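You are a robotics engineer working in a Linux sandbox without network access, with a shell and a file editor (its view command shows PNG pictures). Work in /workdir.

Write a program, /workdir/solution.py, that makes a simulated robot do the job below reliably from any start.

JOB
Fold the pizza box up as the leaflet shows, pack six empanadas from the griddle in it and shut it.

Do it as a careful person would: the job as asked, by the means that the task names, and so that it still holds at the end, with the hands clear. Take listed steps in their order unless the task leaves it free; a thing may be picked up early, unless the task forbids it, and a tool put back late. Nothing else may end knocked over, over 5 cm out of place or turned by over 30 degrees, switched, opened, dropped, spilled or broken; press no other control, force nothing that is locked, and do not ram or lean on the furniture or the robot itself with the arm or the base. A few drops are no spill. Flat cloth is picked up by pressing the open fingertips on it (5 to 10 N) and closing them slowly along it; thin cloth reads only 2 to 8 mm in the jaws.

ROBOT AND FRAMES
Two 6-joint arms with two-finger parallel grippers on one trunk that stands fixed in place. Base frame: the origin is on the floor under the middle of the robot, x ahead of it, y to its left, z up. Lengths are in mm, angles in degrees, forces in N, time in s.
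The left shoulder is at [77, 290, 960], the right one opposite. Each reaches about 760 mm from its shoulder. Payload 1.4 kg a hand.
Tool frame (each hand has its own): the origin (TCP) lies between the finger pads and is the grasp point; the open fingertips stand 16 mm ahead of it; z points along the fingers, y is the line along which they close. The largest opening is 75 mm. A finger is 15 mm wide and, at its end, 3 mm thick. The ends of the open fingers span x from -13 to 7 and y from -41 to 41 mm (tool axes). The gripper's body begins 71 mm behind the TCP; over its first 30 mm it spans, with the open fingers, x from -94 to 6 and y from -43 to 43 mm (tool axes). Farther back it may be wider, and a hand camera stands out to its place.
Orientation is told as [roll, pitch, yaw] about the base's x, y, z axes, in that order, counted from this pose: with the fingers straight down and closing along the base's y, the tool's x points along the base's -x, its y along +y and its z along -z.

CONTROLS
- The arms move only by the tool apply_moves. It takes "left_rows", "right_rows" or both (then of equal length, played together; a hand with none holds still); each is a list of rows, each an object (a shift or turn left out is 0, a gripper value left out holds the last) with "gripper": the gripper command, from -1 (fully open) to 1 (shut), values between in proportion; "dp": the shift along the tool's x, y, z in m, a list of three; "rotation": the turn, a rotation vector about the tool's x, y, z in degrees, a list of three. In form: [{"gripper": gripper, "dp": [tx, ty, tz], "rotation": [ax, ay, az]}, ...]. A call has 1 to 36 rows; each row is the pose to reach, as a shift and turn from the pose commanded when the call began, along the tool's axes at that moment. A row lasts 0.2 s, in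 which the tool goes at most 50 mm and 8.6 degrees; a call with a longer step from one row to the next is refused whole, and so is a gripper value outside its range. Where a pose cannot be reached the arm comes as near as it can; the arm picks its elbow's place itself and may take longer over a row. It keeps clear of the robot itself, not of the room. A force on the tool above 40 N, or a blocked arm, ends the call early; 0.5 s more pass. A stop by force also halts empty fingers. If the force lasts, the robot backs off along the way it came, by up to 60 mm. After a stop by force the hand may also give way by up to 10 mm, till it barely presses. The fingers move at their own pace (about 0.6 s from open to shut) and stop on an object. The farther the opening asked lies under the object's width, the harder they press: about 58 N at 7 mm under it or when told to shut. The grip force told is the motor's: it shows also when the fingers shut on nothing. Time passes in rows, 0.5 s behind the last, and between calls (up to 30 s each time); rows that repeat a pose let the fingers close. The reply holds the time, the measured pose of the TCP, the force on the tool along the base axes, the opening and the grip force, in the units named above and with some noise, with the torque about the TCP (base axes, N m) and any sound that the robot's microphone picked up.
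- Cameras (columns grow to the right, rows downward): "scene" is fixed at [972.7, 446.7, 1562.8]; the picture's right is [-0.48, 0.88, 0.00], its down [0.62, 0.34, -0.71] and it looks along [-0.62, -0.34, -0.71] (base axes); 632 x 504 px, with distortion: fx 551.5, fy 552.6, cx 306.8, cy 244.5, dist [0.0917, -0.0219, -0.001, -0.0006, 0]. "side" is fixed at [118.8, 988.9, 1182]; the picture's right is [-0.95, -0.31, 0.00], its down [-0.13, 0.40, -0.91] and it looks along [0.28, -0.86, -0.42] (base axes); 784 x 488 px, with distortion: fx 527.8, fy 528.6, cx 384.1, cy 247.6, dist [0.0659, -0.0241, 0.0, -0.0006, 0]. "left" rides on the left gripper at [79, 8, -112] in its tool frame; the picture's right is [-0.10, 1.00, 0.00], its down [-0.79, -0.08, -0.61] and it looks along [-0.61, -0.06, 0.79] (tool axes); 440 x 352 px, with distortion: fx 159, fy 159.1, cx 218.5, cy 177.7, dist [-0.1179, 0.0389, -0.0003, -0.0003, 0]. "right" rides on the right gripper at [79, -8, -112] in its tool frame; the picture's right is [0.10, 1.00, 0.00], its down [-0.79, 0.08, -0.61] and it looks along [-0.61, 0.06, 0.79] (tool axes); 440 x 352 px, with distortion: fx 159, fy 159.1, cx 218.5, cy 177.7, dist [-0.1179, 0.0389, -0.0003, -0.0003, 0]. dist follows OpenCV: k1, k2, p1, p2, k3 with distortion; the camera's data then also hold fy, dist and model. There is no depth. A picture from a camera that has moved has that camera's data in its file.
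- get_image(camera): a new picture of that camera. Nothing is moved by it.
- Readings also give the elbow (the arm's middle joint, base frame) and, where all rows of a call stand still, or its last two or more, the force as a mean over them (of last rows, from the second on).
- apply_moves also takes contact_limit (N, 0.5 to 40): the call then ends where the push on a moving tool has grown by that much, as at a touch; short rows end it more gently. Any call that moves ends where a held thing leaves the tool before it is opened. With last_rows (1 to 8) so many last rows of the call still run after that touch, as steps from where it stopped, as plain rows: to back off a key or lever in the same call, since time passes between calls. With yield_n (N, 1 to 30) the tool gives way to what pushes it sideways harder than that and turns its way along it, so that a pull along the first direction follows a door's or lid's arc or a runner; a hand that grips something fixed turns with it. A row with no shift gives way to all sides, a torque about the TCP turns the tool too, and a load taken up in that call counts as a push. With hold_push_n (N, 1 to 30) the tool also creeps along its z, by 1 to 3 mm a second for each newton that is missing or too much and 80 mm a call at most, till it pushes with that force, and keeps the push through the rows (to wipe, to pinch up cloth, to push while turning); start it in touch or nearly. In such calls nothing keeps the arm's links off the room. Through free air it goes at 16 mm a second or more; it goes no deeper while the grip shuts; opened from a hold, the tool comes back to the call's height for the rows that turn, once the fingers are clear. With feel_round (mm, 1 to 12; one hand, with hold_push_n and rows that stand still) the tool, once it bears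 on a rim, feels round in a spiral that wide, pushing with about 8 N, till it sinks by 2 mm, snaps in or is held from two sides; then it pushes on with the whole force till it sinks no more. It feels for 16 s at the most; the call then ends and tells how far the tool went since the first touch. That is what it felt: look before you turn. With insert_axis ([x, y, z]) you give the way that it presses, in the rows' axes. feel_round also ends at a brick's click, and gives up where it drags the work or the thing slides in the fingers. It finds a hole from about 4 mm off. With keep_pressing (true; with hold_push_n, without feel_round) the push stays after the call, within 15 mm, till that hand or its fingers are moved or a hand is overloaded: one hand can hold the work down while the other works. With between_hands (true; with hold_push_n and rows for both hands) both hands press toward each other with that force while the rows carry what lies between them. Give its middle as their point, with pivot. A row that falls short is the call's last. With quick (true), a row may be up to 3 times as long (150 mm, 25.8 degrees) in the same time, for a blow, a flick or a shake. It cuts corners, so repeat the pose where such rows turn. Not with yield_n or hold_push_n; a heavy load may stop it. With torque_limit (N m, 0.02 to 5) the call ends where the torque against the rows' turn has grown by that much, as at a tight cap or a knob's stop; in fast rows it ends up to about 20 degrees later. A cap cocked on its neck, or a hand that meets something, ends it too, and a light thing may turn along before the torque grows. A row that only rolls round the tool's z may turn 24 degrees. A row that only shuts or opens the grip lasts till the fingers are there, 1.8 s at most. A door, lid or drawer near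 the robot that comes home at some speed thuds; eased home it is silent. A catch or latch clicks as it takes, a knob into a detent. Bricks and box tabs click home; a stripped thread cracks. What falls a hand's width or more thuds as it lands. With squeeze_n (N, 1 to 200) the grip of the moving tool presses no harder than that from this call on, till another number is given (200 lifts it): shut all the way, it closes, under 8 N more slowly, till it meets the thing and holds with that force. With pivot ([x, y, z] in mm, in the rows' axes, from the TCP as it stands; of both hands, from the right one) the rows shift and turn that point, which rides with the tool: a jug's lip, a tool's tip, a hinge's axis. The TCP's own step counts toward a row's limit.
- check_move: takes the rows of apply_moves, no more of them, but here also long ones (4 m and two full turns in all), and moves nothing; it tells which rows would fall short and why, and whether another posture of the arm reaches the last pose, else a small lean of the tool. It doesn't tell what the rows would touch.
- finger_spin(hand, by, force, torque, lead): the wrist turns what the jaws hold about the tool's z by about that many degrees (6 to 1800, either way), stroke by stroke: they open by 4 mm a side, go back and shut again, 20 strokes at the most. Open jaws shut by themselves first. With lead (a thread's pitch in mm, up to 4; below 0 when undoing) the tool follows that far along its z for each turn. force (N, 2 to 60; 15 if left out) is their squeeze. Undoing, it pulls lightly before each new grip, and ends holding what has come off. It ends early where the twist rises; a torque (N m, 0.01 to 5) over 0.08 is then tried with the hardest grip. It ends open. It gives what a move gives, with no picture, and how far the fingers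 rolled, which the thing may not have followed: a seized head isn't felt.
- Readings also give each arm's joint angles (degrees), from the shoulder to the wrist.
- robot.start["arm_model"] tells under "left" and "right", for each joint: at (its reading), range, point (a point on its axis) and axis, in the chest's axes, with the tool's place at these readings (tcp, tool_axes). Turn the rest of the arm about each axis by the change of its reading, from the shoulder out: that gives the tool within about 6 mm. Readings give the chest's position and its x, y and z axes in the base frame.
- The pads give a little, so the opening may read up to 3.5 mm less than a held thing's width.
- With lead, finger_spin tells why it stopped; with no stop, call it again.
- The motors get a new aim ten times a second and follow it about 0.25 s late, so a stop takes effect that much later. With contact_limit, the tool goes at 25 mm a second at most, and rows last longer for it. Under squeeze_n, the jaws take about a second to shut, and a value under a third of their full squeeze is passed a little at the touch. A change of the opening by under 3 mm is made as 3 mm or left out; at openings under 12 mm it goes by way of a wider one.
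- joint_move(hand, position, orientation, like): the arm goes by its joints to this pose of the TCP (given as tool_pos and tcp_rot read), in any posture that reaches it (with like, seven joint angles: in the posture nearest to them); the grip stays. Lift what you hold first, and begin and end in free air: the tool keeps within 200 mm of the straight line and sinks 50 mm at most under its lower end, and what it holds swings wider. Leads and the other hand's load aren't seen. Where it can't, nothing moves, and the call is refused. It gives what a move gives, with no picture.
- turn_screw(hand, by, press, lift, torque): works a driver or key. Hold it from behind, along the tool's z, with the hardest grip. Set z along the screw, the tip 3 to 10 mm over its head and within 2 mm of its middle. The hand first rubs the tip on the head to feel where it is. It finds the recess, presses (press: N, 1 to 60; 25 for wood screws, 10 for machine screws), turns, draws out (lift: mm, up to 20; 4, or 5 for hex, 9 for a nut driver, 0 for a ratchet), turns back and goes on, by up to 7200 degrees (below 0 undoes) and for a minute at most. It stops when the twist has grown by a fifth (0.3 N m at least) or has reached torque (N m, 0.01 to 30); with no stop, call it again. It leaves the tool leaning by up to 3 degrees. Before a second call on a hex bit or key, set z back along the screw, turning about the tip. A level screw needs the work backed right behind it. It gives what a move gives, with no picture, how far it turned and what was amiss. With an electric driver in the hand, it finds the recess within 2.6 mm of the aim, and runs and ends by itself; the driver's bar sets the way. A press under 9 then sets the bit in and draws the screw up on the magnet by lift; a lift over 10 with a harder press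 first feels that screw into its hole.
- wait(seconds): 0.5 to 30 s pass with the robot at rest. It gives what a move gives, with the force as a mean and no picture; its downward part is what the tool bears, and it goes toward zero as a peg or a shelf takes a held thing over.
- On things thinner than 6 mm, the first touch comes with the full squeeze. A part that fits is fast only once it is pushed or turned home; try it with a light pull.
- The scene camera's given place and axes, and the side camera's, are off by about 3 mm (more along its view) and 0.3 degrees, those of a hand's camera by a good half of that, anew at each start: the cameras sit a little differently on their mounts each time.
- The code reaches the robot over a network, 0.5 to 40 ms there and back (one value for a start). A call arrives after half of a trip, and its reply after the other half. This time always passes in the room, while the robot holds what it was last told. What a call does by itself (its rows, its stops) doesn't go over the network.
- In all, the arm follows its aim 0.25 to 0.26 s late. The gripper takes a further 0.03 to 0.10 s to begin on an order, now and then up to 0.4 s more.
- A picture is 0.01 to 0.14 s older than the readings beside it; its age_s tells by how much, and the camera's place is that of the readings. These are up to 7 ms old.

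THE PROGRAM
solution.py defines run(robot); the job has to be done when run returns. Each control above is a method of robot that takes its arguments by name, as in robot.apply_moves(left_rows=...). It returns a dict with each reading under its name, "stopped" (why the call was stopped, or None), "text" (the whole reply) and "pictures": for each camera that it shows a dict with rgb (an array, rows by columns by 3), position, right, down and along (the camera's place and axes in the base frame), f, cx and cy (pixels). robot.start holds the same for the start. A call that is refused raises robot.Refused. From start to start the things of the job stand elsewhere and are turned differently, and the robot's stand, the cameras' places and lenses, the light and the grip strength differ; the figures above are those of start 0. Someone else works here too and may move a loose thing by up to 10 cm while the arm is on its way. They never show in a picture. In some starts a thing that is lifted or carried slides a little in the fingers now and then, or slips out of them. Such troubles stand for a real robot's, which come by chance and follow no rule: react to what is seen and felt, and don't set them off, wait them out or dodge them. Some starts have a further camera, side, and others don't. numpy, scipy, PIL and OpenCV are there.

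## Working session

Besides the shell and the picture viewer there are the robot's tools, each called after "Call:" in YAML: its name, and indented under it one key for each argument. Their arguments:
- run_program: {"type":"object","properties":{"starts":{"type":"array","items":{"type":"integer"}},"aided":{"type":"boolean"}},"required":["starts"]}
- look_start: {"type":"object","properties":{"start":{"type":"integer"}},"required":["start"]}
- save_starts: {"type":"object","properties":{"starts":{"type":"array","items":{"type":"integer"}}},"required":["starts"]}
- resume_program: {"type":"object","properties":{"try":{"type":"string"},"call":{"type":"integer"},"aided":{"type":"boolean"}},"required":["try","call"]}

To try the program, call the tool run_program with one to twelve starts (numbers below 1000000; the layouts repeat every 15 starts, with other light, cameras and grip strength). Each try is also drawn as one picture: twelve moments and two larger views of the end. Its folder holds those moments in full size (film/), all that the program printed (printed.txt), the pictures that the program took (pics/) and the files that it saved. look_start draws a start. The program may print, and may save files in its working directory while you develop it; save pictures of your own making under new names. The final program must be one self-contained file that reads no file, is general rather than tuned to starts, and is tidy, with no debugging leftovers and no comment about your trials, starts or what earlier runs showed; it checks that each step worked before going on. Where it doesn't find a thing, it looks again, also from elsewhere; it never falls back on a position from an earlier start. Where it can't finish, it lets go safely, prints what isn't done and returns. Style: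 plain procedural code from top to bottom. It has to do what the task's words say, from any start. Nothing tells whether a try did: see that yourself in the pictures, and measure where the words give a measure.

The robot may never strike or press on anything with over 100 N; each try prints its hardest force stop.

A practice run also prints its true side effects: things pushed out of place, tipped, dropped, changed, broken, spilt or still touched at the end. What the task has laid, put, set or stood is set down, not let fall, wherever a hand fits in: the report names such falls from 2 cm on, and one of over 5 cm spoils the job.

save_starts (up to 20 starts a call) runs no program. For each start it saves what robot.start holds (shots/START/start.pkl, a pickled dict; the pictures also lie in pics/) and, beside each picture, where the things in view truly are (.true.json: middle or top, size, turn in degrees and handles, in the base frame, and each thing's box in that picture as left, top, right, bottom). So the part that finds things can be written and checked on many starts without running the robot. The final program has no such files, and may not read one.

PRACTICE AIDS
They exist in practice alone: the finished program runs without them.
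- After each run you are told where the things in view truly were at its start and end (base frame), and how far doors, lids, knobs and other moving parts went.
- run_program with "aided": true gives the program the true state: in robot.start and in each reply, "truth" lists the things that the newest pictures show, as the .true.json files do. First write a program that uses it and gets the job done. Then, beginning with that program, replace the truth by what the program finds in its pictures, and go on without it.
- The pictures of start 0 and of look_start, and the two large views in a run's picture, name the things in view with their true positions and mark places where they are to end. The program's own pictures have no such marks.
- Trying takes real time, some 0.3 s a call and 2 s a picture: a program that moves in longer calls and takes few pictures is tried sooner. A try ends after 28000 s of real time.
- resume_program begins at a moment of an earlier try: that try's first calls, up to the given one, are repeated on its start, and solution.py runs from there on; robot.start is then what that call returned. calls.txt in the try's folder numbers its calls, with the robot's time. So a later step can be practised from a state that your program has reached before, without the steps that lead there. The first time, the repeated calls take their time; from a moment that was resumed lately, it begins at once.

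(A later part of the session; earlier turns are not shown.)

```bash
cd /workdir; cat src/c_motion.py src/d_survey.py
```

```text
# ---------------------------------------------------------------- moving

def at(tip, R, w=None, finger=0, ask=None, push=(0, 0, 0), other=(0, 0, 0)):
    """A waypoint in the box frame: this finger's tip (0: the middle) at opening w, bearing on what
    it touches with push, and the other finger with other. ask is the opening ordered, if not w."""
    return dict(tip=np.array(tip, float), R=R, w=w, finger=finger, ask=w if ask is None else ask,
                push=np.array(push, float), other=np.array(other, float))


def landing(way):
    """Waypoints that come down slowly onto this one, so that the touch is no blow."""
    return [dict(way, tip=way['tip'] + height * UP, push=0 * UP, other=0 * UP) for height in (15, 8, 4, 1, -2)] + [way]


def joints_for(hand, way):
    """The joint readings at a waypoint, and the lag that makes its forces."""
    c, B = box_frame()
    R = B @ way['R']
    near, far = (R @ [0, s * way['finger'] * (way['w'] or 0) / 2, TIP] for s in (1, -1))
    q = inverse(hand, *reading_for(hand, c + B @ way['tip'] - near, R))
    push, other = B @ way['push'], B @ way['other']
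    return q, lag_for(hand, q, push + other, (np.cross(near, push) + np.cross(far, other)) / 1000)


def reaches(hand, *ways, spare=2):
    return all(room(joints_for(hand, way)[0]) > spare for way in ways)


def aim_at(hand, way, extra):
    q, lag = joints_for(hand, way)
    if room(q) < -4:
        raise Trouble('out of reach of the %s arm' % hand)
    lag = lag + extra
    lag *= min(1, MOST_LAG / max(abs(lag).max(), 1e-6))
    return (*forward(hand, np.clip(q + lag, LOW, HIGH)), way['ask'])


def in_steps(start, aims, step, turn):
    rows, (p0, R0) = [], start
    for p, R, ask in aims:
        swing = turn_of(R0.T @ R)
        n = int(max(1, np.ceil(np.linalg.norm(p - p0) / step), np.ceil(np.linalg.norm(swing) / turn)))
        rows += [(p0 + (p - p0) * i / n, R0 @ turned(swing * i / n), ask) for i in range(1, n + 1)]
        p0, R0 = p, R
    return rows


def row_from(start, p, R, ask):
    row = dict(dp=(start[1].T @ (p - start[0]) / 1000).tolist(), rotation=turn_of(start[1].T @ R).tolist())
    if ask is not None:
        row['gripper'] = float(np.clip(1 - ask / 37.5, -1, 1))
    return row


def call(control, **arguments):
    """Use a control of the robot. Returns why it stopped early, if it did."""
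    try:
        reply = S['reply'] = getattr(S['robot'], control)(**arguments)
    except S['robot'].Refused as refusal:
        return 'refused: %s' % refusal
    S['clicks'] += sum(line.count('click') for line in reply['text'].split('\n') if 'heard' in line)
    return reply['stopped'] or ('a move fell short' if 'out of reach' in reply['text'] else None)


def take_aim(hand, p, R):
    """A stop leaves it unknown where a loaded hand is aimed, so give it its aim outright."""
    angles = Rotation.from_matrix(R @ FINGERS_DOWN).as_euler('xyz', degrees=True)
    for _ in range(3):
        if not call('joint_move', hand=hand, position=p.tolist(), orientation=angles.tolist(),
                    like=S['reply'][hand + '_joint angles']):
            S['aim'][hand] = p, R
            return
    S['aim'][hand] = read_pose(hand)


def play(aims, step=30, turn=7, carry_on=lambda: True, **options):
    """Drive the hands through their aims. Card that slips from the pads stops a call: carry on."""
    paths = {hand: in_steps(S['aim'][hand], aims[hand], step, turn) for hand in aims}
    count, done, slips = max(map(len, paths.values())), 0, 0
    paths = {hand: path + path[-1:] * (count - len(path)) for hand, path in paths.items()}
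    while done < count:
        rows = {hand + '_rows': [row_from(S['aim'][hand], *row) for row in path[done:done + 36]]
                for hand, path in paths.items()}
        stopped = call('apply_moves', **rows, **options)
        if not stopped:
            done = min(count, done + 36)
            S['aim'].update({hand: path[done - 1][:2] for hand, path in paths.items()})
        elif 'left the tool' in stopped and carry_on() and slips < 8:
            row = re.search(r'row (\d+)', stopped)
            slips, done = slips + 1, min(count, done + (int(row.group(1)) if row else 36)) - 1
            for hand in sorted(HANDS, key=paths.__contains__):
                take_aim(hand, *(paths[hand][done][:2] if hand in paths else S['aim'][hand]))
        else:
            S['aim'].update({hand: read_pose(hand) for hand in HANDS})
            raise Trouble(stopped)


def move(hand, *ways, **options):
    play({hand: [aim_at(hand, way, 0) for way in ways]}, **options)


def press_on(hand, way, gain=.5, **options):
    """Move against a load of unknown size, adding the lag that earlier such moves have left."""
    play({hand: [aim_at(hand, way, S['lag'])]}, **options)
    behind = joints_for(hand, way)[0] - inverse(hand, *read_pose(hand))
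    S['lag'] = np.clip(S['lag'] + gain * behind, -MOST_LAG, MOST_LAG)
    return tip_of(hand, way['finger']) - way['tip']


def dwell(seconds):
    call('wait', seconds=seconds)


def travel(hand, way, **options):
    """Go straight through free air, turning the hand the way round that its joints allow."""
    p0, R0 = S['aim'][hand]
    p1, R1, ask = aim_at(hand, way, 0)
    q0, q1, aims = inverse(hand, p0, R0), inverse(hand, p1, R1), []
    n = int(max(1, np.ceil(np.linalg.norm(p1 - p0) / 40), np.ceil(abs(q1 - q0).max() / 6.5)))
    for s in np.arange(1, n + 1) / n:
        q = inverse(hand, p0 + (p1 - p0) * s, forward(hand, q0 + (q1 - q0) * s)[1])
        aims.append((*forward(hand, np.clip(q, LOW, HIGH)), ask))
    play({hand: aims + aims[-1:]}, step=48, turn=8.4, **options)


def in_room(p, R, w=None, **more):
    """A waypoint given in the base frame."""
    return at(to_box(np.array(p, float)), box_frame()[1].T @ R, w, **more)


def leaning(hand, tip, lean, heading):
    """Tool axes in the box frame, the fingers leaning away from the shoulder to reach farther."""
    d = np.array(tip, float) - to_box(SHOULDER[hand])
    away = atan(d[1], d[0])
    return rz(away) @ ry(-lean) @ rz(heading - away) @ FINGERS_DOWN


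def park(hand):
    travel(hand, in_room((270, -SIGN[hand] * 450, S['x'][2] + 230), ori(0, 0, -10), 75))



# ---------------------------------------------------------------- looking

def note_clear_table(shot):
    """Count for each spot of the table how often it was seen, and how often as bare wood."""
    brown, shown = from_above(shot, 'brown', 0)
    eye = camera_of(shot, S['x'])[0]
    shown &= np.linalg.norm(GRID - eye[:2], axis=-1) < 1.5 * (eye[2] - S['x'][2])
    card = np.zeros(MAP_SIZE, np.uint8)
    for name, (R, t) in panel_frames(S['x']).items():
        corners = np.c_[PANELS[name][3], np.zeros(len(PANELS[name][3]))] @ R.T + t
        cv2.fillConvexPoly(card, np.rint((corners[:, 1::-1] - MAP_CORNER[::-1]) / CELL).astype(np.int32), 1)
    S['seen'] += shown
    S['bare'] += shown & ((brown > .36) | (cv2.dilate(card, np.ones((5, 5))) > 0))


def find_blank():
    """Search the first pictures for the flat blank, and look again if they don't show it."""
    shots = [shot_of(name, picture) for name, picture in S['reply']['pictures'].items()]
    S['fixed'] = [shot['name'] for shot in shots if shot['name'] not in HANDS]
    for attempt in range(3):
        fixed = [shot for shot in shots if shot['name'] in S['fixed']]
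        believe(slice(0, 4), (420, 150, ROUGH_TABLE, 0), SPREAD[:4])
        search_pose(fixed + shots[-1:] * (attempt > 0), NAMES, 240, 90, 12)
        search_pose(fixed, NAMES, 16, 5, 4)
        found, of = np.sum([fit(shot) for shot in fixed], 0)
        if found > max(120, .45 * of):
            for shot in shots:
                if shot['name'] in HANDS:
                    fit(shot)
                note_clear_table(shot)
            S['near edge'] = outline_on_table()[:, 0].min()
            return
        travel('left', in_room((300, 200 + 150 * attempt, ROUGH_TABLE + 280), ori(), 75))
        shots = [snap(name) for name in S['fixed'] + ['left']]
    raise Trouble('the flat box was not found')


def outline_on_table():
    frames, panel = panel_frames(S['x']), RIM[::6, 6].astype(int)
    return np.array([frames[NAMES[k]][0] @ p + frames[NAMES[k]][1] for k, p in zip(panel, RIM[::6, :3])])


def recognise(shots, loose, reach):
    """Find the box within reach of where it is believed, and each loose crease within its range."""
    x, cov = S['x'].copy(), S['cov'].copy()
    for name in CREASES:
        cov[CREASE[name], CREASE[name]] += 4 ** 2 if angle(name) > 4 else .2 ** 2
    S['cov'] = cov.copy()
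    firm = [name for name in NAMES if not any(name in carried_by(crease) for crease in loose)]
    if reach > 50:
        search_pose(shots, firm, reach, 36, 10)
    search_pose(shots, firm, min(reach, 50), min(reach, 50) / 4, 4)
    for shot in shots:
        fit(shot, firm)
    for name, (low, high) in loose.items():
        later = list(loose)[list(loose).index(name) + 1:]
        search_crease(shots, name, low, high,
                      [n for n in carried_by(name) if not any(n in carried_by(crease) for crease in later)])
    guess, index = S['x'], [0, 1, 3] + [CREASE[name] for name in loose]
    S['x'], S['cov'] = x.copy(), cov.copy()
    believe(index, guess[index], [3, 3, 1] + [3] * len(loose))
    found, of = np.sum([fit(shot) for shot in shots], 0)
    if found > max(60, .68 * of):
        return True
    S['x'], S['cov'] = x, cov
    return False


def look(hand, views, loose={}, reach=30):
    """Look at the box from these places. If it is not where it was, look from higher up and search."""
    shots = []
    for view in views:
        if reaches(hand, view):
            travel(hand, view)
            shots.append(snap(hand))
    if shots and recognise(shots, loose, reach):
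        return
    for attempt in range(2):
        p, R = read_pose(hand)
        above = in_room((min(p[0], 400), p[1], max(p[2], S['x'][2] + 170 + 40 * attempt)), R)
        if reaches(hand, above):
            travel(hand, above)
        shots = shots[-2:] + [snap(name) for name in [hand] + S['fixed']]
        if recognise(shots[-1 - len(S['fixed']):], loose, 130) or recognise(shots, loose, 130):
            return
    raise Trouble('the box was lost from sight')


def view_of(target, R, w=None):
    """A place from which the hand's camera has this point in the middle of its free view."""
    return at(np.array(target) + R @ vec(-15, 0, -75), R, w)


def calibrate(hand, views):
    """Look at the box from many postures, so that the arm's errors become known."""
    good = 0
    for view in views:
        if reaches(hand, view):
            travel(hand, view)
            shot = snap(hand)
            found, of = fit(shot)
            if found < .5 * of:
                look(hand, [view])
            elif hand == 'left':
                note_clear_table(shot)
            good += found > max(40, .6 * of)
    if good < 4:
        raise Trouble('the %s hand does not see the box well' % hand)


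def views_over_blank():
    c, B = box_frame()
    for v, z, heading, roll, pitch in (
            (0, 150, 0, 0, 0), (-120, 100, 0, 0, -20), (-60, 100, -55, 0, -20), (-130, 110, -90, 0, 0),
            (40, 100, -90, 25, -5), (100, 100, -90, -25, 0), (260, 90, -80, 0, -5), (330, 110, -30, 0, -25),
            (350, 100, 0, 35, -20), (270, 100, 0, -35, -15), (330, 110, 60, 0, 0), (130, 100, 55, 0, -15),
            (130, 90, 0, 0, 0)):
        p = c + B @ vec(0, v, z)
        yield in_room((np.clip(p[0] + 40 * cos(heading) - 20, 330, 430), p[1], p[2]), ori(heading, roll, pitch), 75)


def views_from_front():
    for tip, R in (((0, -200, 160), ori(0, 0, -15)), ((-40, -160, 120), ori(-30, 0, -15)),
                   ((20, -140, 110), ori(0, 40, -28)), ((20, -120, 120), ori(0, 0, -30)),
                   ((0, -100, 120), ori(50, 0, -35)), ((-50, -130, 110), ori(90, 15, -20)),
                   ((-40, -170, 130), ori(90, -15, 0)), ((0, -260, 110), ori(20, -10, -10)),
                   ((90, -280, 110), ori(0, 15, -30)), ((-20, -300, 110), ori(10, 25, 0))):
        yield at(tip, R, 75)


def survey():
    """Learn the left arm's errors, and how far each spot of the table is from the leaflet and the griddle."""
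    park('right')
    calibrate('left', views_over_blank())
    taken = (S['bare'] < .3 * S['seen']) & ((GRID[..., 0] > 470) | ((GRID[..., 1] < 0) & (GRID[..., 0] > 320)))
    taken = cv2.morphologyEx(taken.astype(np.uint8), cv2.MORPH_OPEN, np.ones((5, 5)))
    taken = cv2.morphologyEx(taken, cv2.MORPH_CLOSE, np.ones((9, 9)))
    S['space'] = CELL * (cv2.distanceTransform(1 - taken, cv2.DIST_L2, 5) - cv2.distanceTransform(taken, cv2.DIST_L2, 5))
```

```bash
cd /workdir; cat src/e_flaps.py src/g_wings.py src/z_run.py
```

```text
# ---------------------------------------------------------------- sliding the box about

def back_off():
    """After a stop: let go with both hands and rise."""
    for hand in HANDS:
        for _ in range(3):
            take_aim(hand, *read_pose(hand))
            p, R = S['aim'][hand]
            ask = min(75, opening(hand) + 25) if opening(hand) > 1 else None
            rise = max(0, S['x'][2] + 110 - p[2]) * UP
            try:
                play({hand: [(p, R, ask)] * 3 + [(p + rise, R, ask)] * 2}, step=15)
                break
            except Trouble:
                continue


def best_place(ideal, spread, zone=()):
    """The pose nearest the ideal at which the box, and the hands' zone beside it, are clear of other things."""
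    points = np.vstack([to_box(outline_on_table())[:, :2], np.reshape(zone, (-1, 2))])
    poses = ideal + np.stack(np.meshgrid(np.arange(-70, 41, 3), np.arange(-40, 41, 8), np.arange(-8, 9, 2)), -1).reshape(-1, 3)
    c, s = cos(poses[:, 2:]), sin(poses[:, 2:])
    spots = np.stack([poses[:, :1] + c * points[:, 0] - s * points[:, 1],
                      poses[:, 1:2] + s * points[:, 0] + c * points[:, 1]], -1)
    crowded = np.maximum(0, 10 - on_map(S['space'], spots).min(1))
    return poses[((((poses - ideal) / spread) ** 2).sum(1) + (crowded / 2) ** 2).argmin()]


OVER_TRAY = [at((0, 60, 110), ori(-90), 40), at((0, 150, 115), ori(-90), 40)]


def shove(side, goal):
    """Take the box by a side wall (1: right, -1: left) and slide it to the goal."""
    shift, turn = to_box(vec(*goal[:2], S['x'][2])), goal[2] - S['x'][3]
    P, R = vec(side * HALF, 60, 28), ori(-90)
    Q, A = shift + rz(turn) @ P, rz(turn) @ R
    travel('left', at(P + 70 * UP, R, 56), squeeze_n=30)
    move('left', at(P, R, 56), *[at(P, R, 3, ask=0)] * 5, step=20)
    if not 1 < opening('left') < 8:
        raise Trouble('the side wall is not in the jaws')
    move('left', *[at(Q, A, 3, ask=0)] * 3, *[at(Q, A, 40)] * 3, at(Q + 75 * UP, A, 40), step=15, turn=3)
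    S['x'][[0, 1, 3]] = goal


def drag(goal):
    """Press the open fingers on the flat blank and draw it some way toward the goal. It does not turn."""
    shift = to_box(vec(*goal[:2], S['x'][2]))
    shift *= min(1, 90 / np.linalg.norm(shift))
    P = vec(0, 70, 3) + np.clip(to_box(vec(380, 250, S['x'][2])) - (0, 70, 0), (-60, -90, 0), (60, 90, 0))
    R, pull = ori(-S['x'][3]), 3.5 * unit(shift)
    travel('left', at(P + 70 * UP, R, 75))
    move('left', *landing(at(P, R, 75, push=5 * DOWN)), at(P, R, 75, push=9 * DOWN))
    move('left', at(P, R, 75, push=9 * DOWN + pull), at(P + shift, R, 75, push=9 * DOWN + pull), step=8)
    Q = vec(*tip_of('left')[:2], 3)
    move('left', at(Q, R, 75, push=9 * DOWN), at(Q, R, 75), at(Q + 90 * UP, R, 75), step=15)
    S['x'][:2] += (box_frame()[1] @ (Q - P))[:2]


def standing_sides():
    return [side for side in SIDES if angle(SIDES[side]['name']) > 55]


def bring_to(goal, slack=(10, 12, 3)):
    """Slide the box until it lies at the goal."""
    for attempt in range(8):
        sides = standing_sides()
        if (abs(S['x'][[0, 1, 3]] - goal) <= (slack if sides else (20, 40, 180))).all():
            return
        try:
            if sides:
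                shove(min(sides, key=lambda s: abs(max(S['x'][0], goal[0]) + s * HALF - 420)), goal)
            else:
                drag(goal)
        except Trouble:
            back_off()
        look('left', OVER_TRAY, reach=45)
    raise Trouble('the box could not be slid to its place')


# ---------------------------------------------------------------- folding flaps up with the left hand

def flap(name, hinge, heading, length, view):
    """A flap, the spot of its crease where it is worked, and a place from which its corners show."""
    return dict(name=name, hinge=vec(*hinge, 0), out=rz(heading) @ vec(0, 1, 0), heading=heading,
                length=length, outer=-1 if heading > 0 else 1, view=vec(*view, 115))


SIDES = {1: flap('right side', (HALF, 40), -90, 51.8, (20, 150)),
         -1: flap('left side', (-HALF, 60), 90, 51.8, (-20, 150))}
WINGS = {1: flap('right lid wing', (97.1, 255), -90, 44, (15, 170)),
         -1: flap('left lid wing', (-97.1, 255), 90, 44, (-15, 170))}
LID_FLAP = flap('lid flap', (0, 346), 0, 44.3, (90, 260))


def spot(f, out, z):
    return f['hinge'] + out * f['out'] + z * UP


def on_flap(f, fold, r):
    """The point of the flap's outer face that is r from the crease, at this fold."""
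    return spot(f, r * cos(fold) + 1.5 * sin(fold), 1.5 + r * sin(fold) - 1.5 * cos(fold))


def rolled(f, roll):
    """Tool axes for the jaws across the crease, the hand leaning inward by roll."""
    return ori(f['heading'], roll) @ rz(90 - 90 * f['outer'])


def most_roll(f, wanted):
    for roll in range(int(wanted), 0, -2):
        if reaches('left', at(on_flap(f, 90 + roll, 20), rolled(f, roll), 3, f['outer']), spare=3):
            return roll
    return 0


def crack(f):
    """Pinch the flat flap between its edge and the panel behind its crease, and lever it up a little."""
    inner, out, length, fold = -f['outer'], f['out'], f['length'], angle(f['name'])
    edge = length * cos(fold)
    w = edge + 15
    level = -atan(3, w)
    P, R = spot(f, -8, 3), rolled(f, level)
    travel('left', at(P + 67 * UP, rolled(f, 0), w, inner), squeeze_n=14)
    move('left', *landing(at(P, R, w, inner, push=3 * DOWN, other=3 * DOWN)))
    P = tip_of('left', inner)
    move('left', at(P, R, w, inner, push=10 * DOWN, other=3 * DOWN - out),
         at(P, R, w, inner, push=18 * DOWN, other=3 * DOWN - 2 * out),
         at(P, R, w - 7, inner, ask=0, push=18 * DOWN, other=3 * DOWN - 3 * out))
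    P, behind, ways = tip_of('left', inner), opening('left') - edge, []
    for t in np.linspace(0, 39, 8)[1:]:
        x, z = behind + length * cos(max(t, fold)), length * sin(t)
        R = rolled(f, level + atan(z, x))
        ways.append(at(P, R, np.hypot(x, z), inner, ask=0, push=18 * DOWN, other=-3 * out))
    move('left', *ways, turn=8.5)
    P = tip_of('left', inner)
    move('left', at(P, R, 75, inner, push=5 * DOWN), at(P - 8 * out + 6 * UP, rolled(f, 15), 75, inner),
         at(P - 8 * out + 67 * UP, rolled(f, 0), 75, inner), turn=8)


def raise_flap(f, goal, roll, seconds):
    """Shut the jaws on the lifted flap, which stands it up, slide the box to the goal and roll the flap inward."""
    outer, length, fold = f['outer'], f['length'], angle(f['name'])
    depth = min(26, length * sin(fold) - 1)

    def gripping(t):
        w = (depth * cos(t) + 3) / sin(t)
        return on_flap(f, t, length) - depth * UP, rolled(f, 0), w, outer, w - 3 if t < 89 else 0

    P, R, w = gripping(fold)[:3]
    low, P, w = P[2] < 4, P + 8 * f['out'], min(75, w + 18)
    travel('left', at((*P[:2], 70), R, w, outer), squeeze_n=45)
    R = rolled(f, -2.3 * low)
    move('left', *landing(at(P, R, w, outer, push=low * 3 * DOWN)))
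    ways = [at(*gripping(t), push=(5 if low else 2) * DOWN)
            for t in atan(depth, np.linspace(depth * cos(fold) / sin(fold), 0, 13))]
    heights = [way['tip'][2] for way in ways[:1] * 2 * int(low) + ways + ways[-1:] * 2]
    move('left', *[dict(way, tip=vec(*way['tip'][:2], z)) for way, z in zip(ways + ways[-1:] * 2, heights)])
    r = length - depth
    if opening('left') > 1.2:
        S['x'][:2] += (box_frame()[1] @ f['out'])[:2] * ((tip_of('left') - f['hinge']) @ f['out'])
        shift = np.array(goal) - S['x'][[0, 1, 3]]
        S['x'][[0, 1, 3]] += np.clip(shift, (-20, -20, -2), (20, 20, 2)) if depth < 16 else shift
        move('left', at(on_flap(f, 90, r), rolled(f, 0), 3, outer, 0, 2 * DOWN), step=12, turn=3)
    ways = [at(on_flap(f, 90 + a, r), rolled(f, a), 3, outer, 0, 3 * DOWN) for a in np.linspace(0, most_roll(f, roll), 9)]
    if roll:
        move('left', *ways[1:], turn=8)
    if seconds:
        dwell(seconds)
    if roll:
        move('left', *ways[-2::-1], turn=8)
    move('left', *[at(spot(f, x, z), rolled(f, 0), 60) for x, z in ((10, r), (12, r), (20, 75))], step=20)


def squeeze(f, top):
    """Stand the inner fingertip on the panel and let the outer finger fold the flap far over."""
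    inner, length, fold = -f['outer'], f['length'], angle(f['name'])
    P, most = spot(f, -min(50, 69 - length * cos(fold)), 3), min(32, most_roll(f, 36) - 4)
    R, ways = rolled(f, 5), []
    travel('left', at(P + 67 * UP, R, 75, inner), squeeze_n=14)
    move('left', *landing(at(P, R, 75, inner, push=6 * DOWN)), at(P, R, 75, inner, push=14 * DOWN))
    for t in np.linspace(fold, top, 16):
        pad, edge = (on_flap(f, t, r) - P for r in (35, length))
        roll = min(atan(pad[2], pad @ f['out']), most, max(0, t - 45) * .7)
        across = f['out'] * cos(roll) + UP * sin(roll)
        force = (UP * cos(t) - f['out'] * sin(t)) * 5 * min(1, (t - fold) / 30)
        ways.append(at(P, rolled(f, roll), min(75, max(pad @ across, edge @ across)), inner,
                       push=14 * DOWN - force * [1, 1, 0], other=force))
    move('left', *ways, turn=8.5)
    dwell(6)
    R = rolled(f, 20)
    move('left', *[dict(way, push=10 * DOWN, other=0 * UP) for way in ways[-2:4:-2]],
         at(P, R, 75, inner, push=10 * DOWN), at(P, R, 75, inner), at(P + 75 * UP, rolled(f, 10), 75, inner), turn=8.5)


def look_at_flap(f, low=0, high=110):
    views = [at(f['view'], rolled(f, 0), 75), at(spot(f, 5, 75), rolled(f, 0), 75)]
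    look('left', views, {f['name']: (low, high)}, 45)
    return angle(f['name'])


def workable(f):
    """Whether the left hand reaches this flap where the box lies, with room beyond its edge."""
    edge = S['x'][:3] + box_frame()[1] @ spot(f, f['length'] + 10, 0)
    return (edge[0] > 215 and S['x'][0] > max(285, S['near edge'] + 80) and on_map(S['space'], edge) > 12
            and reaches('left', at(spot(f, f['length'] + 8, 0), rolled(f, 0), 75, f['outer']), spare=20)
            and reaches('left', at(spot(f, -8, 3), rolled(f, 31), 55, -f['outer']), spare=12))


def place_for_flap(f):
    """A pose of the box at which this flap is within easy reach, on the table and in the clear."""
    zone = [spot(f, f['length'] + 15, 0)[:2] + (0, v) for v in (-40, 0, 40)]
    y = 207 if f['hinge'][1] < HALF else 75
    if f['out'][0] > -.5:
        return best_place(vec(385, y, 4), vec(20, 20, 4), zone)
    return best_place(vec(max(415, S['near edge'] + 160), y, 0), vec(10, 25, 3), zone)


def fold_flap(f, enough, roll, top):
    """Work a flap up till it stays at this angle at least."""
    squeezes = moves = 0
    for attempt in range(24):
        fold = look_at_flap(f)
        if fold >= enough - 2 * squeezes:
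            return
        try:
            if not workable(f) and moves <= attempt / 3:
                moves += 1
                bring_to(place_for_flap(f))
            elif fold < 9:
                crack(f)
            elif fold < 28:
                raise_flap(f, place_for_flap(f), 0, 0)
            elif fold < 62:
                raise_flap(f, place_for_flap(f), roll, 7)
            else:
                squeezes += 1
                squeeze(f, top)
        except Trouble:
            back_off()
    raise Trouble('the %s does not stay up' % f['name'])


def fold_sides():
    first = 1 if workable(SIDES[1]) or not workable(SIDES[-1]) else -1
    for side in (first, -first):
        if side != first:
            bring_to(place_for_flap(SIDES[side]), (15, 40, 6))
        fold_flap(SIDES[side], 76 - 2 * side, 48, 160)


# ---------------------------------------------------------------- the lid's flaps

def fold_lid_flaps():
    """Stand the wings upright. The front flap is left springy, so that it will clamp the shut lid."""
    for f in (WINGS[1], WINGS[-1]):
        bring_to(place_for_flap(f), (15, 25, 6))
        fold_flap(f, 87, 55, 165)
    fold_flap(LID_FLAP, 50, 8, 110)

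def begin(robot):
    S.clear()
    S.update(robot=robot, reply=robot.start, x=np.zeros(len(SPREAD)), cov=np.diag(SPREAD ** 2), clicks=0,
             lag=np.zeros(6), seen=np.zeros(MAP_SIZE), bare=np.zeros(MAP_SIZE))
    S['aim'] = {hand: read_pose(hand) for hand in HANDS}
```

```bash
cd /workdir; cat src/f_front.py src/i_lid.py
```

```text
# ---------------------------------------------------------------- the ears

FINGERS = np.array([[x, y * np.interp(s, [0, 16, 71], [3, 7, 22]) * (1 if x > 0 else .6), -s]
                    for s in np.linspace(0, 66, 23) for y in (-1, 1)
                    for x in (6, np.interp(s, [0, 16, 44, 66], [-6, -20, -50, -94]))])


def hold(hand, u, v, lean, heading, force, w=0):
    """Press the card onto the table at this spot. Returns the way that lets go again."""
    R = leaning(hand, (u, v, 3), lean, heading)
    P = vec(u, v, 3 + 6 * abs(R[2, 0]) + (w / 2 + 1) * abs(R[2, 1]))
    travel(hand, at((u, v, 95), R, w), squeeze_n=200)
    move(hand, *landing(at(P - 2 * UP, R, w)), *[at(P - 2 * UP, R, w, push=share * force * DOWN) for share in (.25, .6, 1)])
    return [at(P, R, w), at((u, v, 95), R, w)]


def sweep_ear(hand, side, end, R, top):
    """Push an ear round with the shut fingers, from outside the box to far inside."""
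    wall, fold = (angle(SIDE_NAME[side] + part) for part in (' side', EAR_NAME[end]))
    up, inward, along = vec(side * cos(wall), 0, sin(wall)), vec(-side * sin(wall), 0, cos(wall)), vec(0, end, 0)

    def behind(t, gap, force=0):
        ear, outer = cos(t) * along + sin(t) * inward, sin(t) * along - cos(t) * inward
        away, P = unit(outer * [1, 1, 0]), 22 * up + np.interp(t, [40, 110], [46, 38]) * ear
        for s in range(-25, 70):
            high, far, out = np.array([up, ear, outer]) @ (P + s * away + FINGERS @ R.T).T
            if not ((high > 0) & (high < 51) & (far > 0) & (far < 61) & (out < 1.5)).any():
                break
        return at(vec(side * HALF, end * 98.2, 1.5) + P + (s + gap) * away, R, 0, push=-force * outer)

    start, last = behind(fold, 12), behind(65, 8)
    travel(hand, at(start['tip'] + 70 * UP, R, 0), squeeze_n=200)
    move(hand, start)
    move(hand, *[behind(t, np.interp(t, [50, 100], [-7, 0]), 2) for t in np.linspace(fold, top, 18)])
    dwell(3)
    move(hand, *[behind(t, 2) for t in (120, 100, 80)], last, at(last['tip'] + 70 * UP, R, 0))


def fold_ear(hand, side, end, R, top, enough, holding):
    """Fold one ear in while the other hand holds the box down."""
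    name, holder, release = SIDE_NAME[side] + EAR_NAME[end], HANDS[hand == 'left'], None
    views = [view_of((side * 88, end * 112, 45), R, 0)]
    for attempt in range(8):
        look(hand, views, {name: (0, 120)}, 14)
        if angle(name) >= enough - 2 * attempt:
            if release:
                move(holder, *release, step=20)
            return
        try:
            release = release or hold(holder, *holding)
            sweep_ear(hand, side, end, R, min(175, top + 6 * attempt))
        except Trouble:
            back_off()
            release = None
    raise Trouble('the %s does not stay in' % name)


SIDE_NAME, EAR_NAME = {1: 'right', -1: 'left'}, {1: ' back ear', -1: ' front ear'}


def to_work_place():
    zone = [(135, v) for v in range(-160, 161, 40)] + [(u, -235) for u in (-30, 0, 30)]
    bring_to(best_place(vec(394, 207, 6), vec(10, 12, 3), zone), (7, 10, 2.5))
    travel('left', at((0, 260, 150), ori(), 0))
    calibrate('right', views_from_front())


def fold_ears():
    travel('right', at((-20, -220, 110), ori(30, 0, -10), 0))
    fold_ear('left', 1, 1, leaning('left', (100, 135, 30), 14, 0), 168, 89, (0, -140, 28, 45, 20))
    fold_ear('left', -1, 1, ori(75), 158, 89, (0, -140, 28, 45, 20))
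    travel('right', at((-60, -210, 100), leaning('right', (-60, -185, 3), 25, 90), 0))
    fold_ear('left', 1, -1, leaning('left', (100, -135, 30), 24, -70), 148, 84, (-66, -188, 25, 90, 14))
    travel('left', at((10, 80, 130), ori(), 75))
    fold_ear('right', -1, -1, leaning('right', (-100, -130, 30), 10, -30), 148, 84, (10, 55, 12, 0, 20, 75))


# ---------------------------------------------------------------- the front wall

WORK_U = -30  # where along the front wall the right hand works


def front(inward, z, u=WORK_U):
    return vec(u, inward - HALF, z)


def facing(roll):
    return ori(0, roll, -33)


def toward(fold):
    """The direction in which a front panel at this fold is pushed on."""
    return vec(0, sin(fold), cos(fold))


def on_inner_wall(wall, over, r=36):
    """A point on the inner wall's outer face, with the front wall at wall and the rest bent by over."""
    top, inner = wall + min(over, 90), wall + over
    return front(-51.2 * cos(wall) - 6.6 * cos(top) - r * cos(inner) - 3.5 * sin(inner),
                 1.5 + 51.2 * sin(wall) + 6.6 * sin(top) + r * sin(inner) - 3.5 * cos(inner))


def nudge_left_side():
    """Push the left side in, so that it stands as upright as its crease lets it."""
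    f = SIDES[-1]
    R = rolled(f, 0)
    travel('left', at(spot(f, 30, 90), R, 0))
    move('left', at(spot(f, 30, 35), R, 0), at(on_flap(f, 102, 36) + 3 * f['out'], R, 0, push=-2 * f['out']),
         at(spot(f, 30, 35), R, 0), at(spot(f, 30, 100), R, 0), step=10)


def crease_front():
    """The right hand holds the front wall down while the left tips the box up by its right side.
    The left hand keeps that side afterwards, and with it the box."""
    travel('right', at((-20, -200, 110), ori(30, 0, -20), 0))
    travel('left', at((0, 100, 120), ori(-45), 0))
    look('left', [at((0, 150, 115), ori(-90), 0)], reach=14)
    release = hold('right', -10, -127, 36, 50, 16)
    nudge_left_side()
    travel('left', at((0, 90, 125), ori(-30), 30))
    P, R, hinge = vec(HALF, 72, 20), ry(-1) @ ori(-90), vec(0, -HALF, 1.5)
    travel('left', at(P + 75 * UP, R, 50), squeeze_n=25)
    move('left', at(P, R, 50), *[at(P, R, 3, ask=0)] * 5)
    ways = [at(hinge + rx(t) @ (P - hinge), ry(-t / 6) @ rx(.8 * t) @ R, 3, ask=0, push=min(3, t / 4) * UP)
            for t in np.linspace(0, 30, 9)]
    move('left', *ways)
    dwell(4)
    ways = [dict(way, push=0 * UP) for way in ways]
    move('left', *ways[:2:-1])
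    move('right', *release, step=20)
    move('left', *ways[2::-1], at(P, R, 3, ask=0, push=20 * DOWN), squeeze_n=200)
    return [at(P, R, 3, ask=0), *[at(P, R, 40)] * 3, at(P + 90 * UP, R, 40)]


def roll_front():
    """Get under the front, stand it up and bend its upper part level over the ears."""
    fold, R, low = max(8, angle('front wall')), facing(45), 6

    def under(t):
        return front(-108 * cos(t) + 7.7, max(low, 108 * sin(t) - 12.7))

    travel('right', at(front(-128, 70), R, 0), squeeze_n=60)
    move('right', at(front(-128, low + 2), R, 0), at(under(fold), R, 0), step=12)
    move('right', *[at(under(t), R, 0, push=toward(t) * min(3, (t - fold) / 4)) for t in np.linspace(fold, 45, 6)], step=8)
    S['lag'] = np.zeros(6)
    for wall, over, roll, w, force in ((58, 10, 45, 0, 3), (72, 10, 45, 0, 3), (88, 12, 45, 15, 3.5), (90, 30, 45, 30, 5),
                                       (90, 50, 42, 42, 5.5), (90, 70, 36, 48, 5.5), (90, 90, 30, 48, 5.5)):
        press_on('right', at(on_inner_wall(wall, over), facing(roll), w, 1, push=force * toward(wall + over)), step=8)


def lock_front():
    """With one finger outside the front wall, the other takes the inner wall down and against it."""
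    ways = []
    for over, roll, down, inward, r in ((100, 15, 7, 2, 38), (110, 0, 8, 4, 42), (122, -3, 10, 5, 43), (135, -3, 12, 5, 44)):
        P = on_inner_wall(90, over, r)
        ways.append(at(P, facing(roll), (P[1] + HALF + 2) / cos(roll), 1, push=down * DOWN, other=(0, inward, 0)))
    move('right', *ways[:2], step=6, turn=4)
    move('right', *ways[2:], step=6)
    for down in (13, 17, 21, 24):
        move('right', at(front(29, 6), facing(-3), 32, 1, push=down * DOWN, other=(0, 5, 0)), step=6)
        if tip_of('right', 1)[2] < 10:
            break
    move('right', at(front(29, 6), facing(-3), 32, 1, push=3 * DOWN, other=(0, 5, 0)),
         *[at(front(8, 6), facing(0), 10, 1, 0, other=(0, 3, 0))] * 6, squeeze_n=200, step=8)
    if opening('right') > 12:
        raise Trouble('the inner wall did not go down')


def seat_tabs():
    """The left hand presses on the wall's top while the right one eases its pinch, so that the tabs go home."""
    R, A, clicks = facing(0), rx(-8) @ ry(5) @ ori(70), S['clicks']
    travel('left', at((70, 0, 130), A, 0), squeeze_n=200)
    for inward in (6, 10, 2, 13):
        P = front(inward, 56, 84)
        travel('left', at(P + 40 * UP, A, 0))
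        move('left', *landing(at(P, A, 0, push=4 * DOWN)))
        P = vec(*tip_of('left')[:2], 55)
        move('left', *[at(P, A, 0, push=force * DOWN) for force in (9, 14, 19, 24, 24)])
        if tip_of('left')[2] > 45:
            for _ in range(3):
                move('right', *[at(front(3.3, 8), R, 24)] * 5)
                if S['clicks'] >= clicks + 2:
                    move('left', at(P, A, 0), at(P + 30 * UP, A, 0), at((70, 20, 130), A, 0), step=25)
                    move('right', at(front(3.3, 100), R, 30), step=15)
                    return
                move('right', *[at(front(3.3, 8), R, 8, ask=0)] * 5)
        move('left', at(tip_of('left'), A, 0), at(P + 40 * UP, A, 0), step=15)
    raise Trouble('the tabs did not click home')


def fold_front():
    release = crease_front()
    look('right', [at(front(-70, 105), facing(20), 0)], {'front wall': (8, 20)}, 10)
    roll_front()
    lock_front()
    move('left', *release)
    seat_tabs()
    for name in ('front wall', 'wall top', 'inner wall', 'left front ear', 'right front ear', 'left side', 'right side'):
        believe(CREASE[name], 90, 1)
    park('right')
    look('left', OVER_TRAY)


# ---------------------------------------------------------------- shutting the lid

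def on_lid(wall, bend, s, off=0, u=5):
    """The point s along the lid and off its outer face, with the back wall and the lid's crease at these folds."""
    t = wall + bend
    return vec(u, HALF + WALL * cos(wall) + s * cos(t) + off * sin(t), 1.5 + WALL * sin(wall) + s * sin(t) - off * cos(t))


def lid_lies_flat():
    travel('left', at((20, 300, 250), ori(0, 0, -5), 75))
    shots, x, cov = [snap(name) for name in ['left'] + S['fixed']], S['x'].copy(), S['cov'].copy()
    believe(CREASE['lid'], 0, 1)
    if search_crease(shots, 'back wall', 0, 40, carried_by('lid')) > 25 and angle('back wall') < 11:
        return True
    S['x'], S['cov'] = x, cov
    return False


def stop_front():
    """Stand the shut right hand before the front wall, so that the box can't slide that way."""
    R = ori(0, 30, -25)
    travel('right', at((0, -140, 110), R, 0), squeeze_n=200)
    move('right', at((0, -120, 26), R, 0), at((0, -105, 26), R, 0), step=12)


def lift_lid():
    """Raise the lid by its flap till the back wall's crease has given. Let go, it rests clear of the table."""
    look('left', [at((20, 330, 130), ori(), 75)], {'back wall': (0, 12), 'lid flap': (40, 100)}, 14)
    fold, rest = angle('lid flap'), angle('back wall')

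    def gripping(t, w=3, ask=0, load=0):
        push = 1.2 * toward(-t) - min(1, t / 15) * toward(90 - t)
        P = on_lid(.85 * t, .15 * t, LID_LENGTH, u=10) + 20 * toward(90 - t - fold)
        ways = [at(P, ori(0, min(fold - 90 + t, 42) - less, -24 - t / 10), w, ask=ask, push=load * push)
                for less in range(0, 21, 2)]
        return next((way for way in ways if reaches('left', way)), ways[-1])

    start, folds = gripping(rest, 40, 40), np.linspace(rest, 85, 13)
    travel('left', dict(start, tip=start['tip'] - 70 * start['R'][:, 2]), squeeze_n=25)
    move('left', start, *[gripping(rest)] * 5, step=20)
    if not 1 < opening('left') < 8:
        raise Trouble('the lid flap is not in the jaws')
    move('left', *[gripping(t, load=1) for t in folds[1:]], step=15)
    dwell(5)
    move('left', *[gripping(t) for t in folds[11:4:-1]], step=20)
    end = gripping(folds[5], 50, 50)
    move('left', *[end] * 3, dict(end, tip=end['tip'] - 50 * end['R'][:, 2]),
         at(end['tip'] + (0, 20, 100), ori(0, -20, -20), 50), step=20)


def swing_lid():
    """Get under the lid's edge with the shut left hand, swing it over and hold it ajar."""
    def leaned(lean):
        return ori(0, -lean, -12 - .4 * lean)

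    def under_edge(wall, bend, lean, depth, force=0):
        R = leaned(lean)
        return at(on_lid(wall, bend, 193, 2) + depth * R[:, 2] + 4 * R[:, 1], R, 0, push=force * toward(-wall - bend))

    def on_face(wall, bend, s, R, force):
        return at(on_lid(wall, bend, s, 3), R, 0, push=force * toward(-wall - bend))

    start = under_edge(14, 0, 55, 30)
    travel('left', dict(start, tip=start['tip'] + (0, 75, 160)), squeeze_n=200)
    move('left', dict(start, tip=start['tip'] + (0, 60, 0)), dict(start, tip=start['tip'] + (0, 10, 0)))
    move('left', under_edge(25, 5, 55, 35, 1.5), under_edge(45, 10, 48, 45, 1.5), on_face(65, 14, 140, leaned(35), 1.5),
         on_face(82, 18, 140, leaned(20), 1.5), on_face(90, 25, 140, leaned(8), 1.5), step=12)
    move('left', on_face(90, 38, 125, ori(0, -8, -15), 1.8), on_face(90, 48, 100, ori(0, -20, -15), 2.2), step=10)
    move('right', at((0, -150, 45), ori(0, 25, -25), 0), at((0, -190, 150), ori(0, 20, -25), 75))
    move('left', on_face(90, 60, 70, ori(0, -40, -15), 3), step=10)
    believe([CREASE['back wall'], CREASE['lid']], (90, 59), (2, 4))


def look_from_front(loose):
    look('right', [at((20, -190, 150), ori(0, 25, -20), 75), at((0, -210, 170), ori(70, 0, -25), 75)], loose, 14)


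def tuck():
    """One right fingertip holds the lid down while the other pad folds the flap in behind the front wall."""
    def held(ajar, s, roll, push=(0, 0, 0), off=2):
        return at(on_lid(90, 90 - ajar, s, off, 0), ori(0, roll, -20), 75, 1, push=push)

    travel('right', held(30, 160, -5, off=65), squeeze_n=200)
    move('right', held(30, 145, -5, off=40), held(30, 145, -3), held(25, 145, 0, 1.5 * DOWN), step=12)
    R = ori(0, -15, -12)
    move('left', at(on_lid(90, 60, 70, 20), ori(0, -40, -15), 0), at((0, 135, 70), ori(0, -25, -12), 0),
         at((0, 125, 38), R, 0), at((0, 107, 38), R, 0, push=(0, -1.5, 0)), step=12)
    S['lag'] = np.zeros(6)
    for ajar, below, gap, share, roll in ((22, 22, 14, .6, 0), (20, 23, 4, .9, 1), (17, 23, 1, 1, 3), (13, 23, 0, 1, 5),
                                          (9, 23, 1, .8, 7), (7.5, 21, 2, .6, 7)):
        P = on_lid(90, 90 - ajar, LID_LENGTH, u=0) - (0, 1.5 + gap, below)
        press_on('right', at(P, ori(0, roll, -20), 75, -1, push=share * vec(0, 3.5, -2.5)), .6, step=6)
    move('right', held(7, 150, 3, (0, -1.5, -2)), step=8)
    move('right', held(4, 165, 0, (0, -1, -3)), held(0, 170, 0, 8 * DOWN), step=6)
    dwell(5)
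    move('left', at((0, 140, 38), R, 0), at((0, 180, 150), R, 0))
    move('right', held(0, 170, 0), held(0, 170, 0, off=100), step=12)


def shut_lid():
    for attempt in range(5):
        try:
            flat = lid_lies_flat()
            stop_front()
            if flat:
                lift_lid()
            swing_lid()
            look_from_front({'lid': (40, 80), 'lid flap': (45, 100)})
            tuck()
            park('left')
            dwell(10)
            believe([CREASE['lid'], CREASE['lid flap']], 90, 3)
            look_from_front({'lid': (40, 95)})
            if angle('back wall') + angle('lid') > 177:
                return
        except Trouble:
            back_off()
    raise Trouble('the lid does not stay shut')
```

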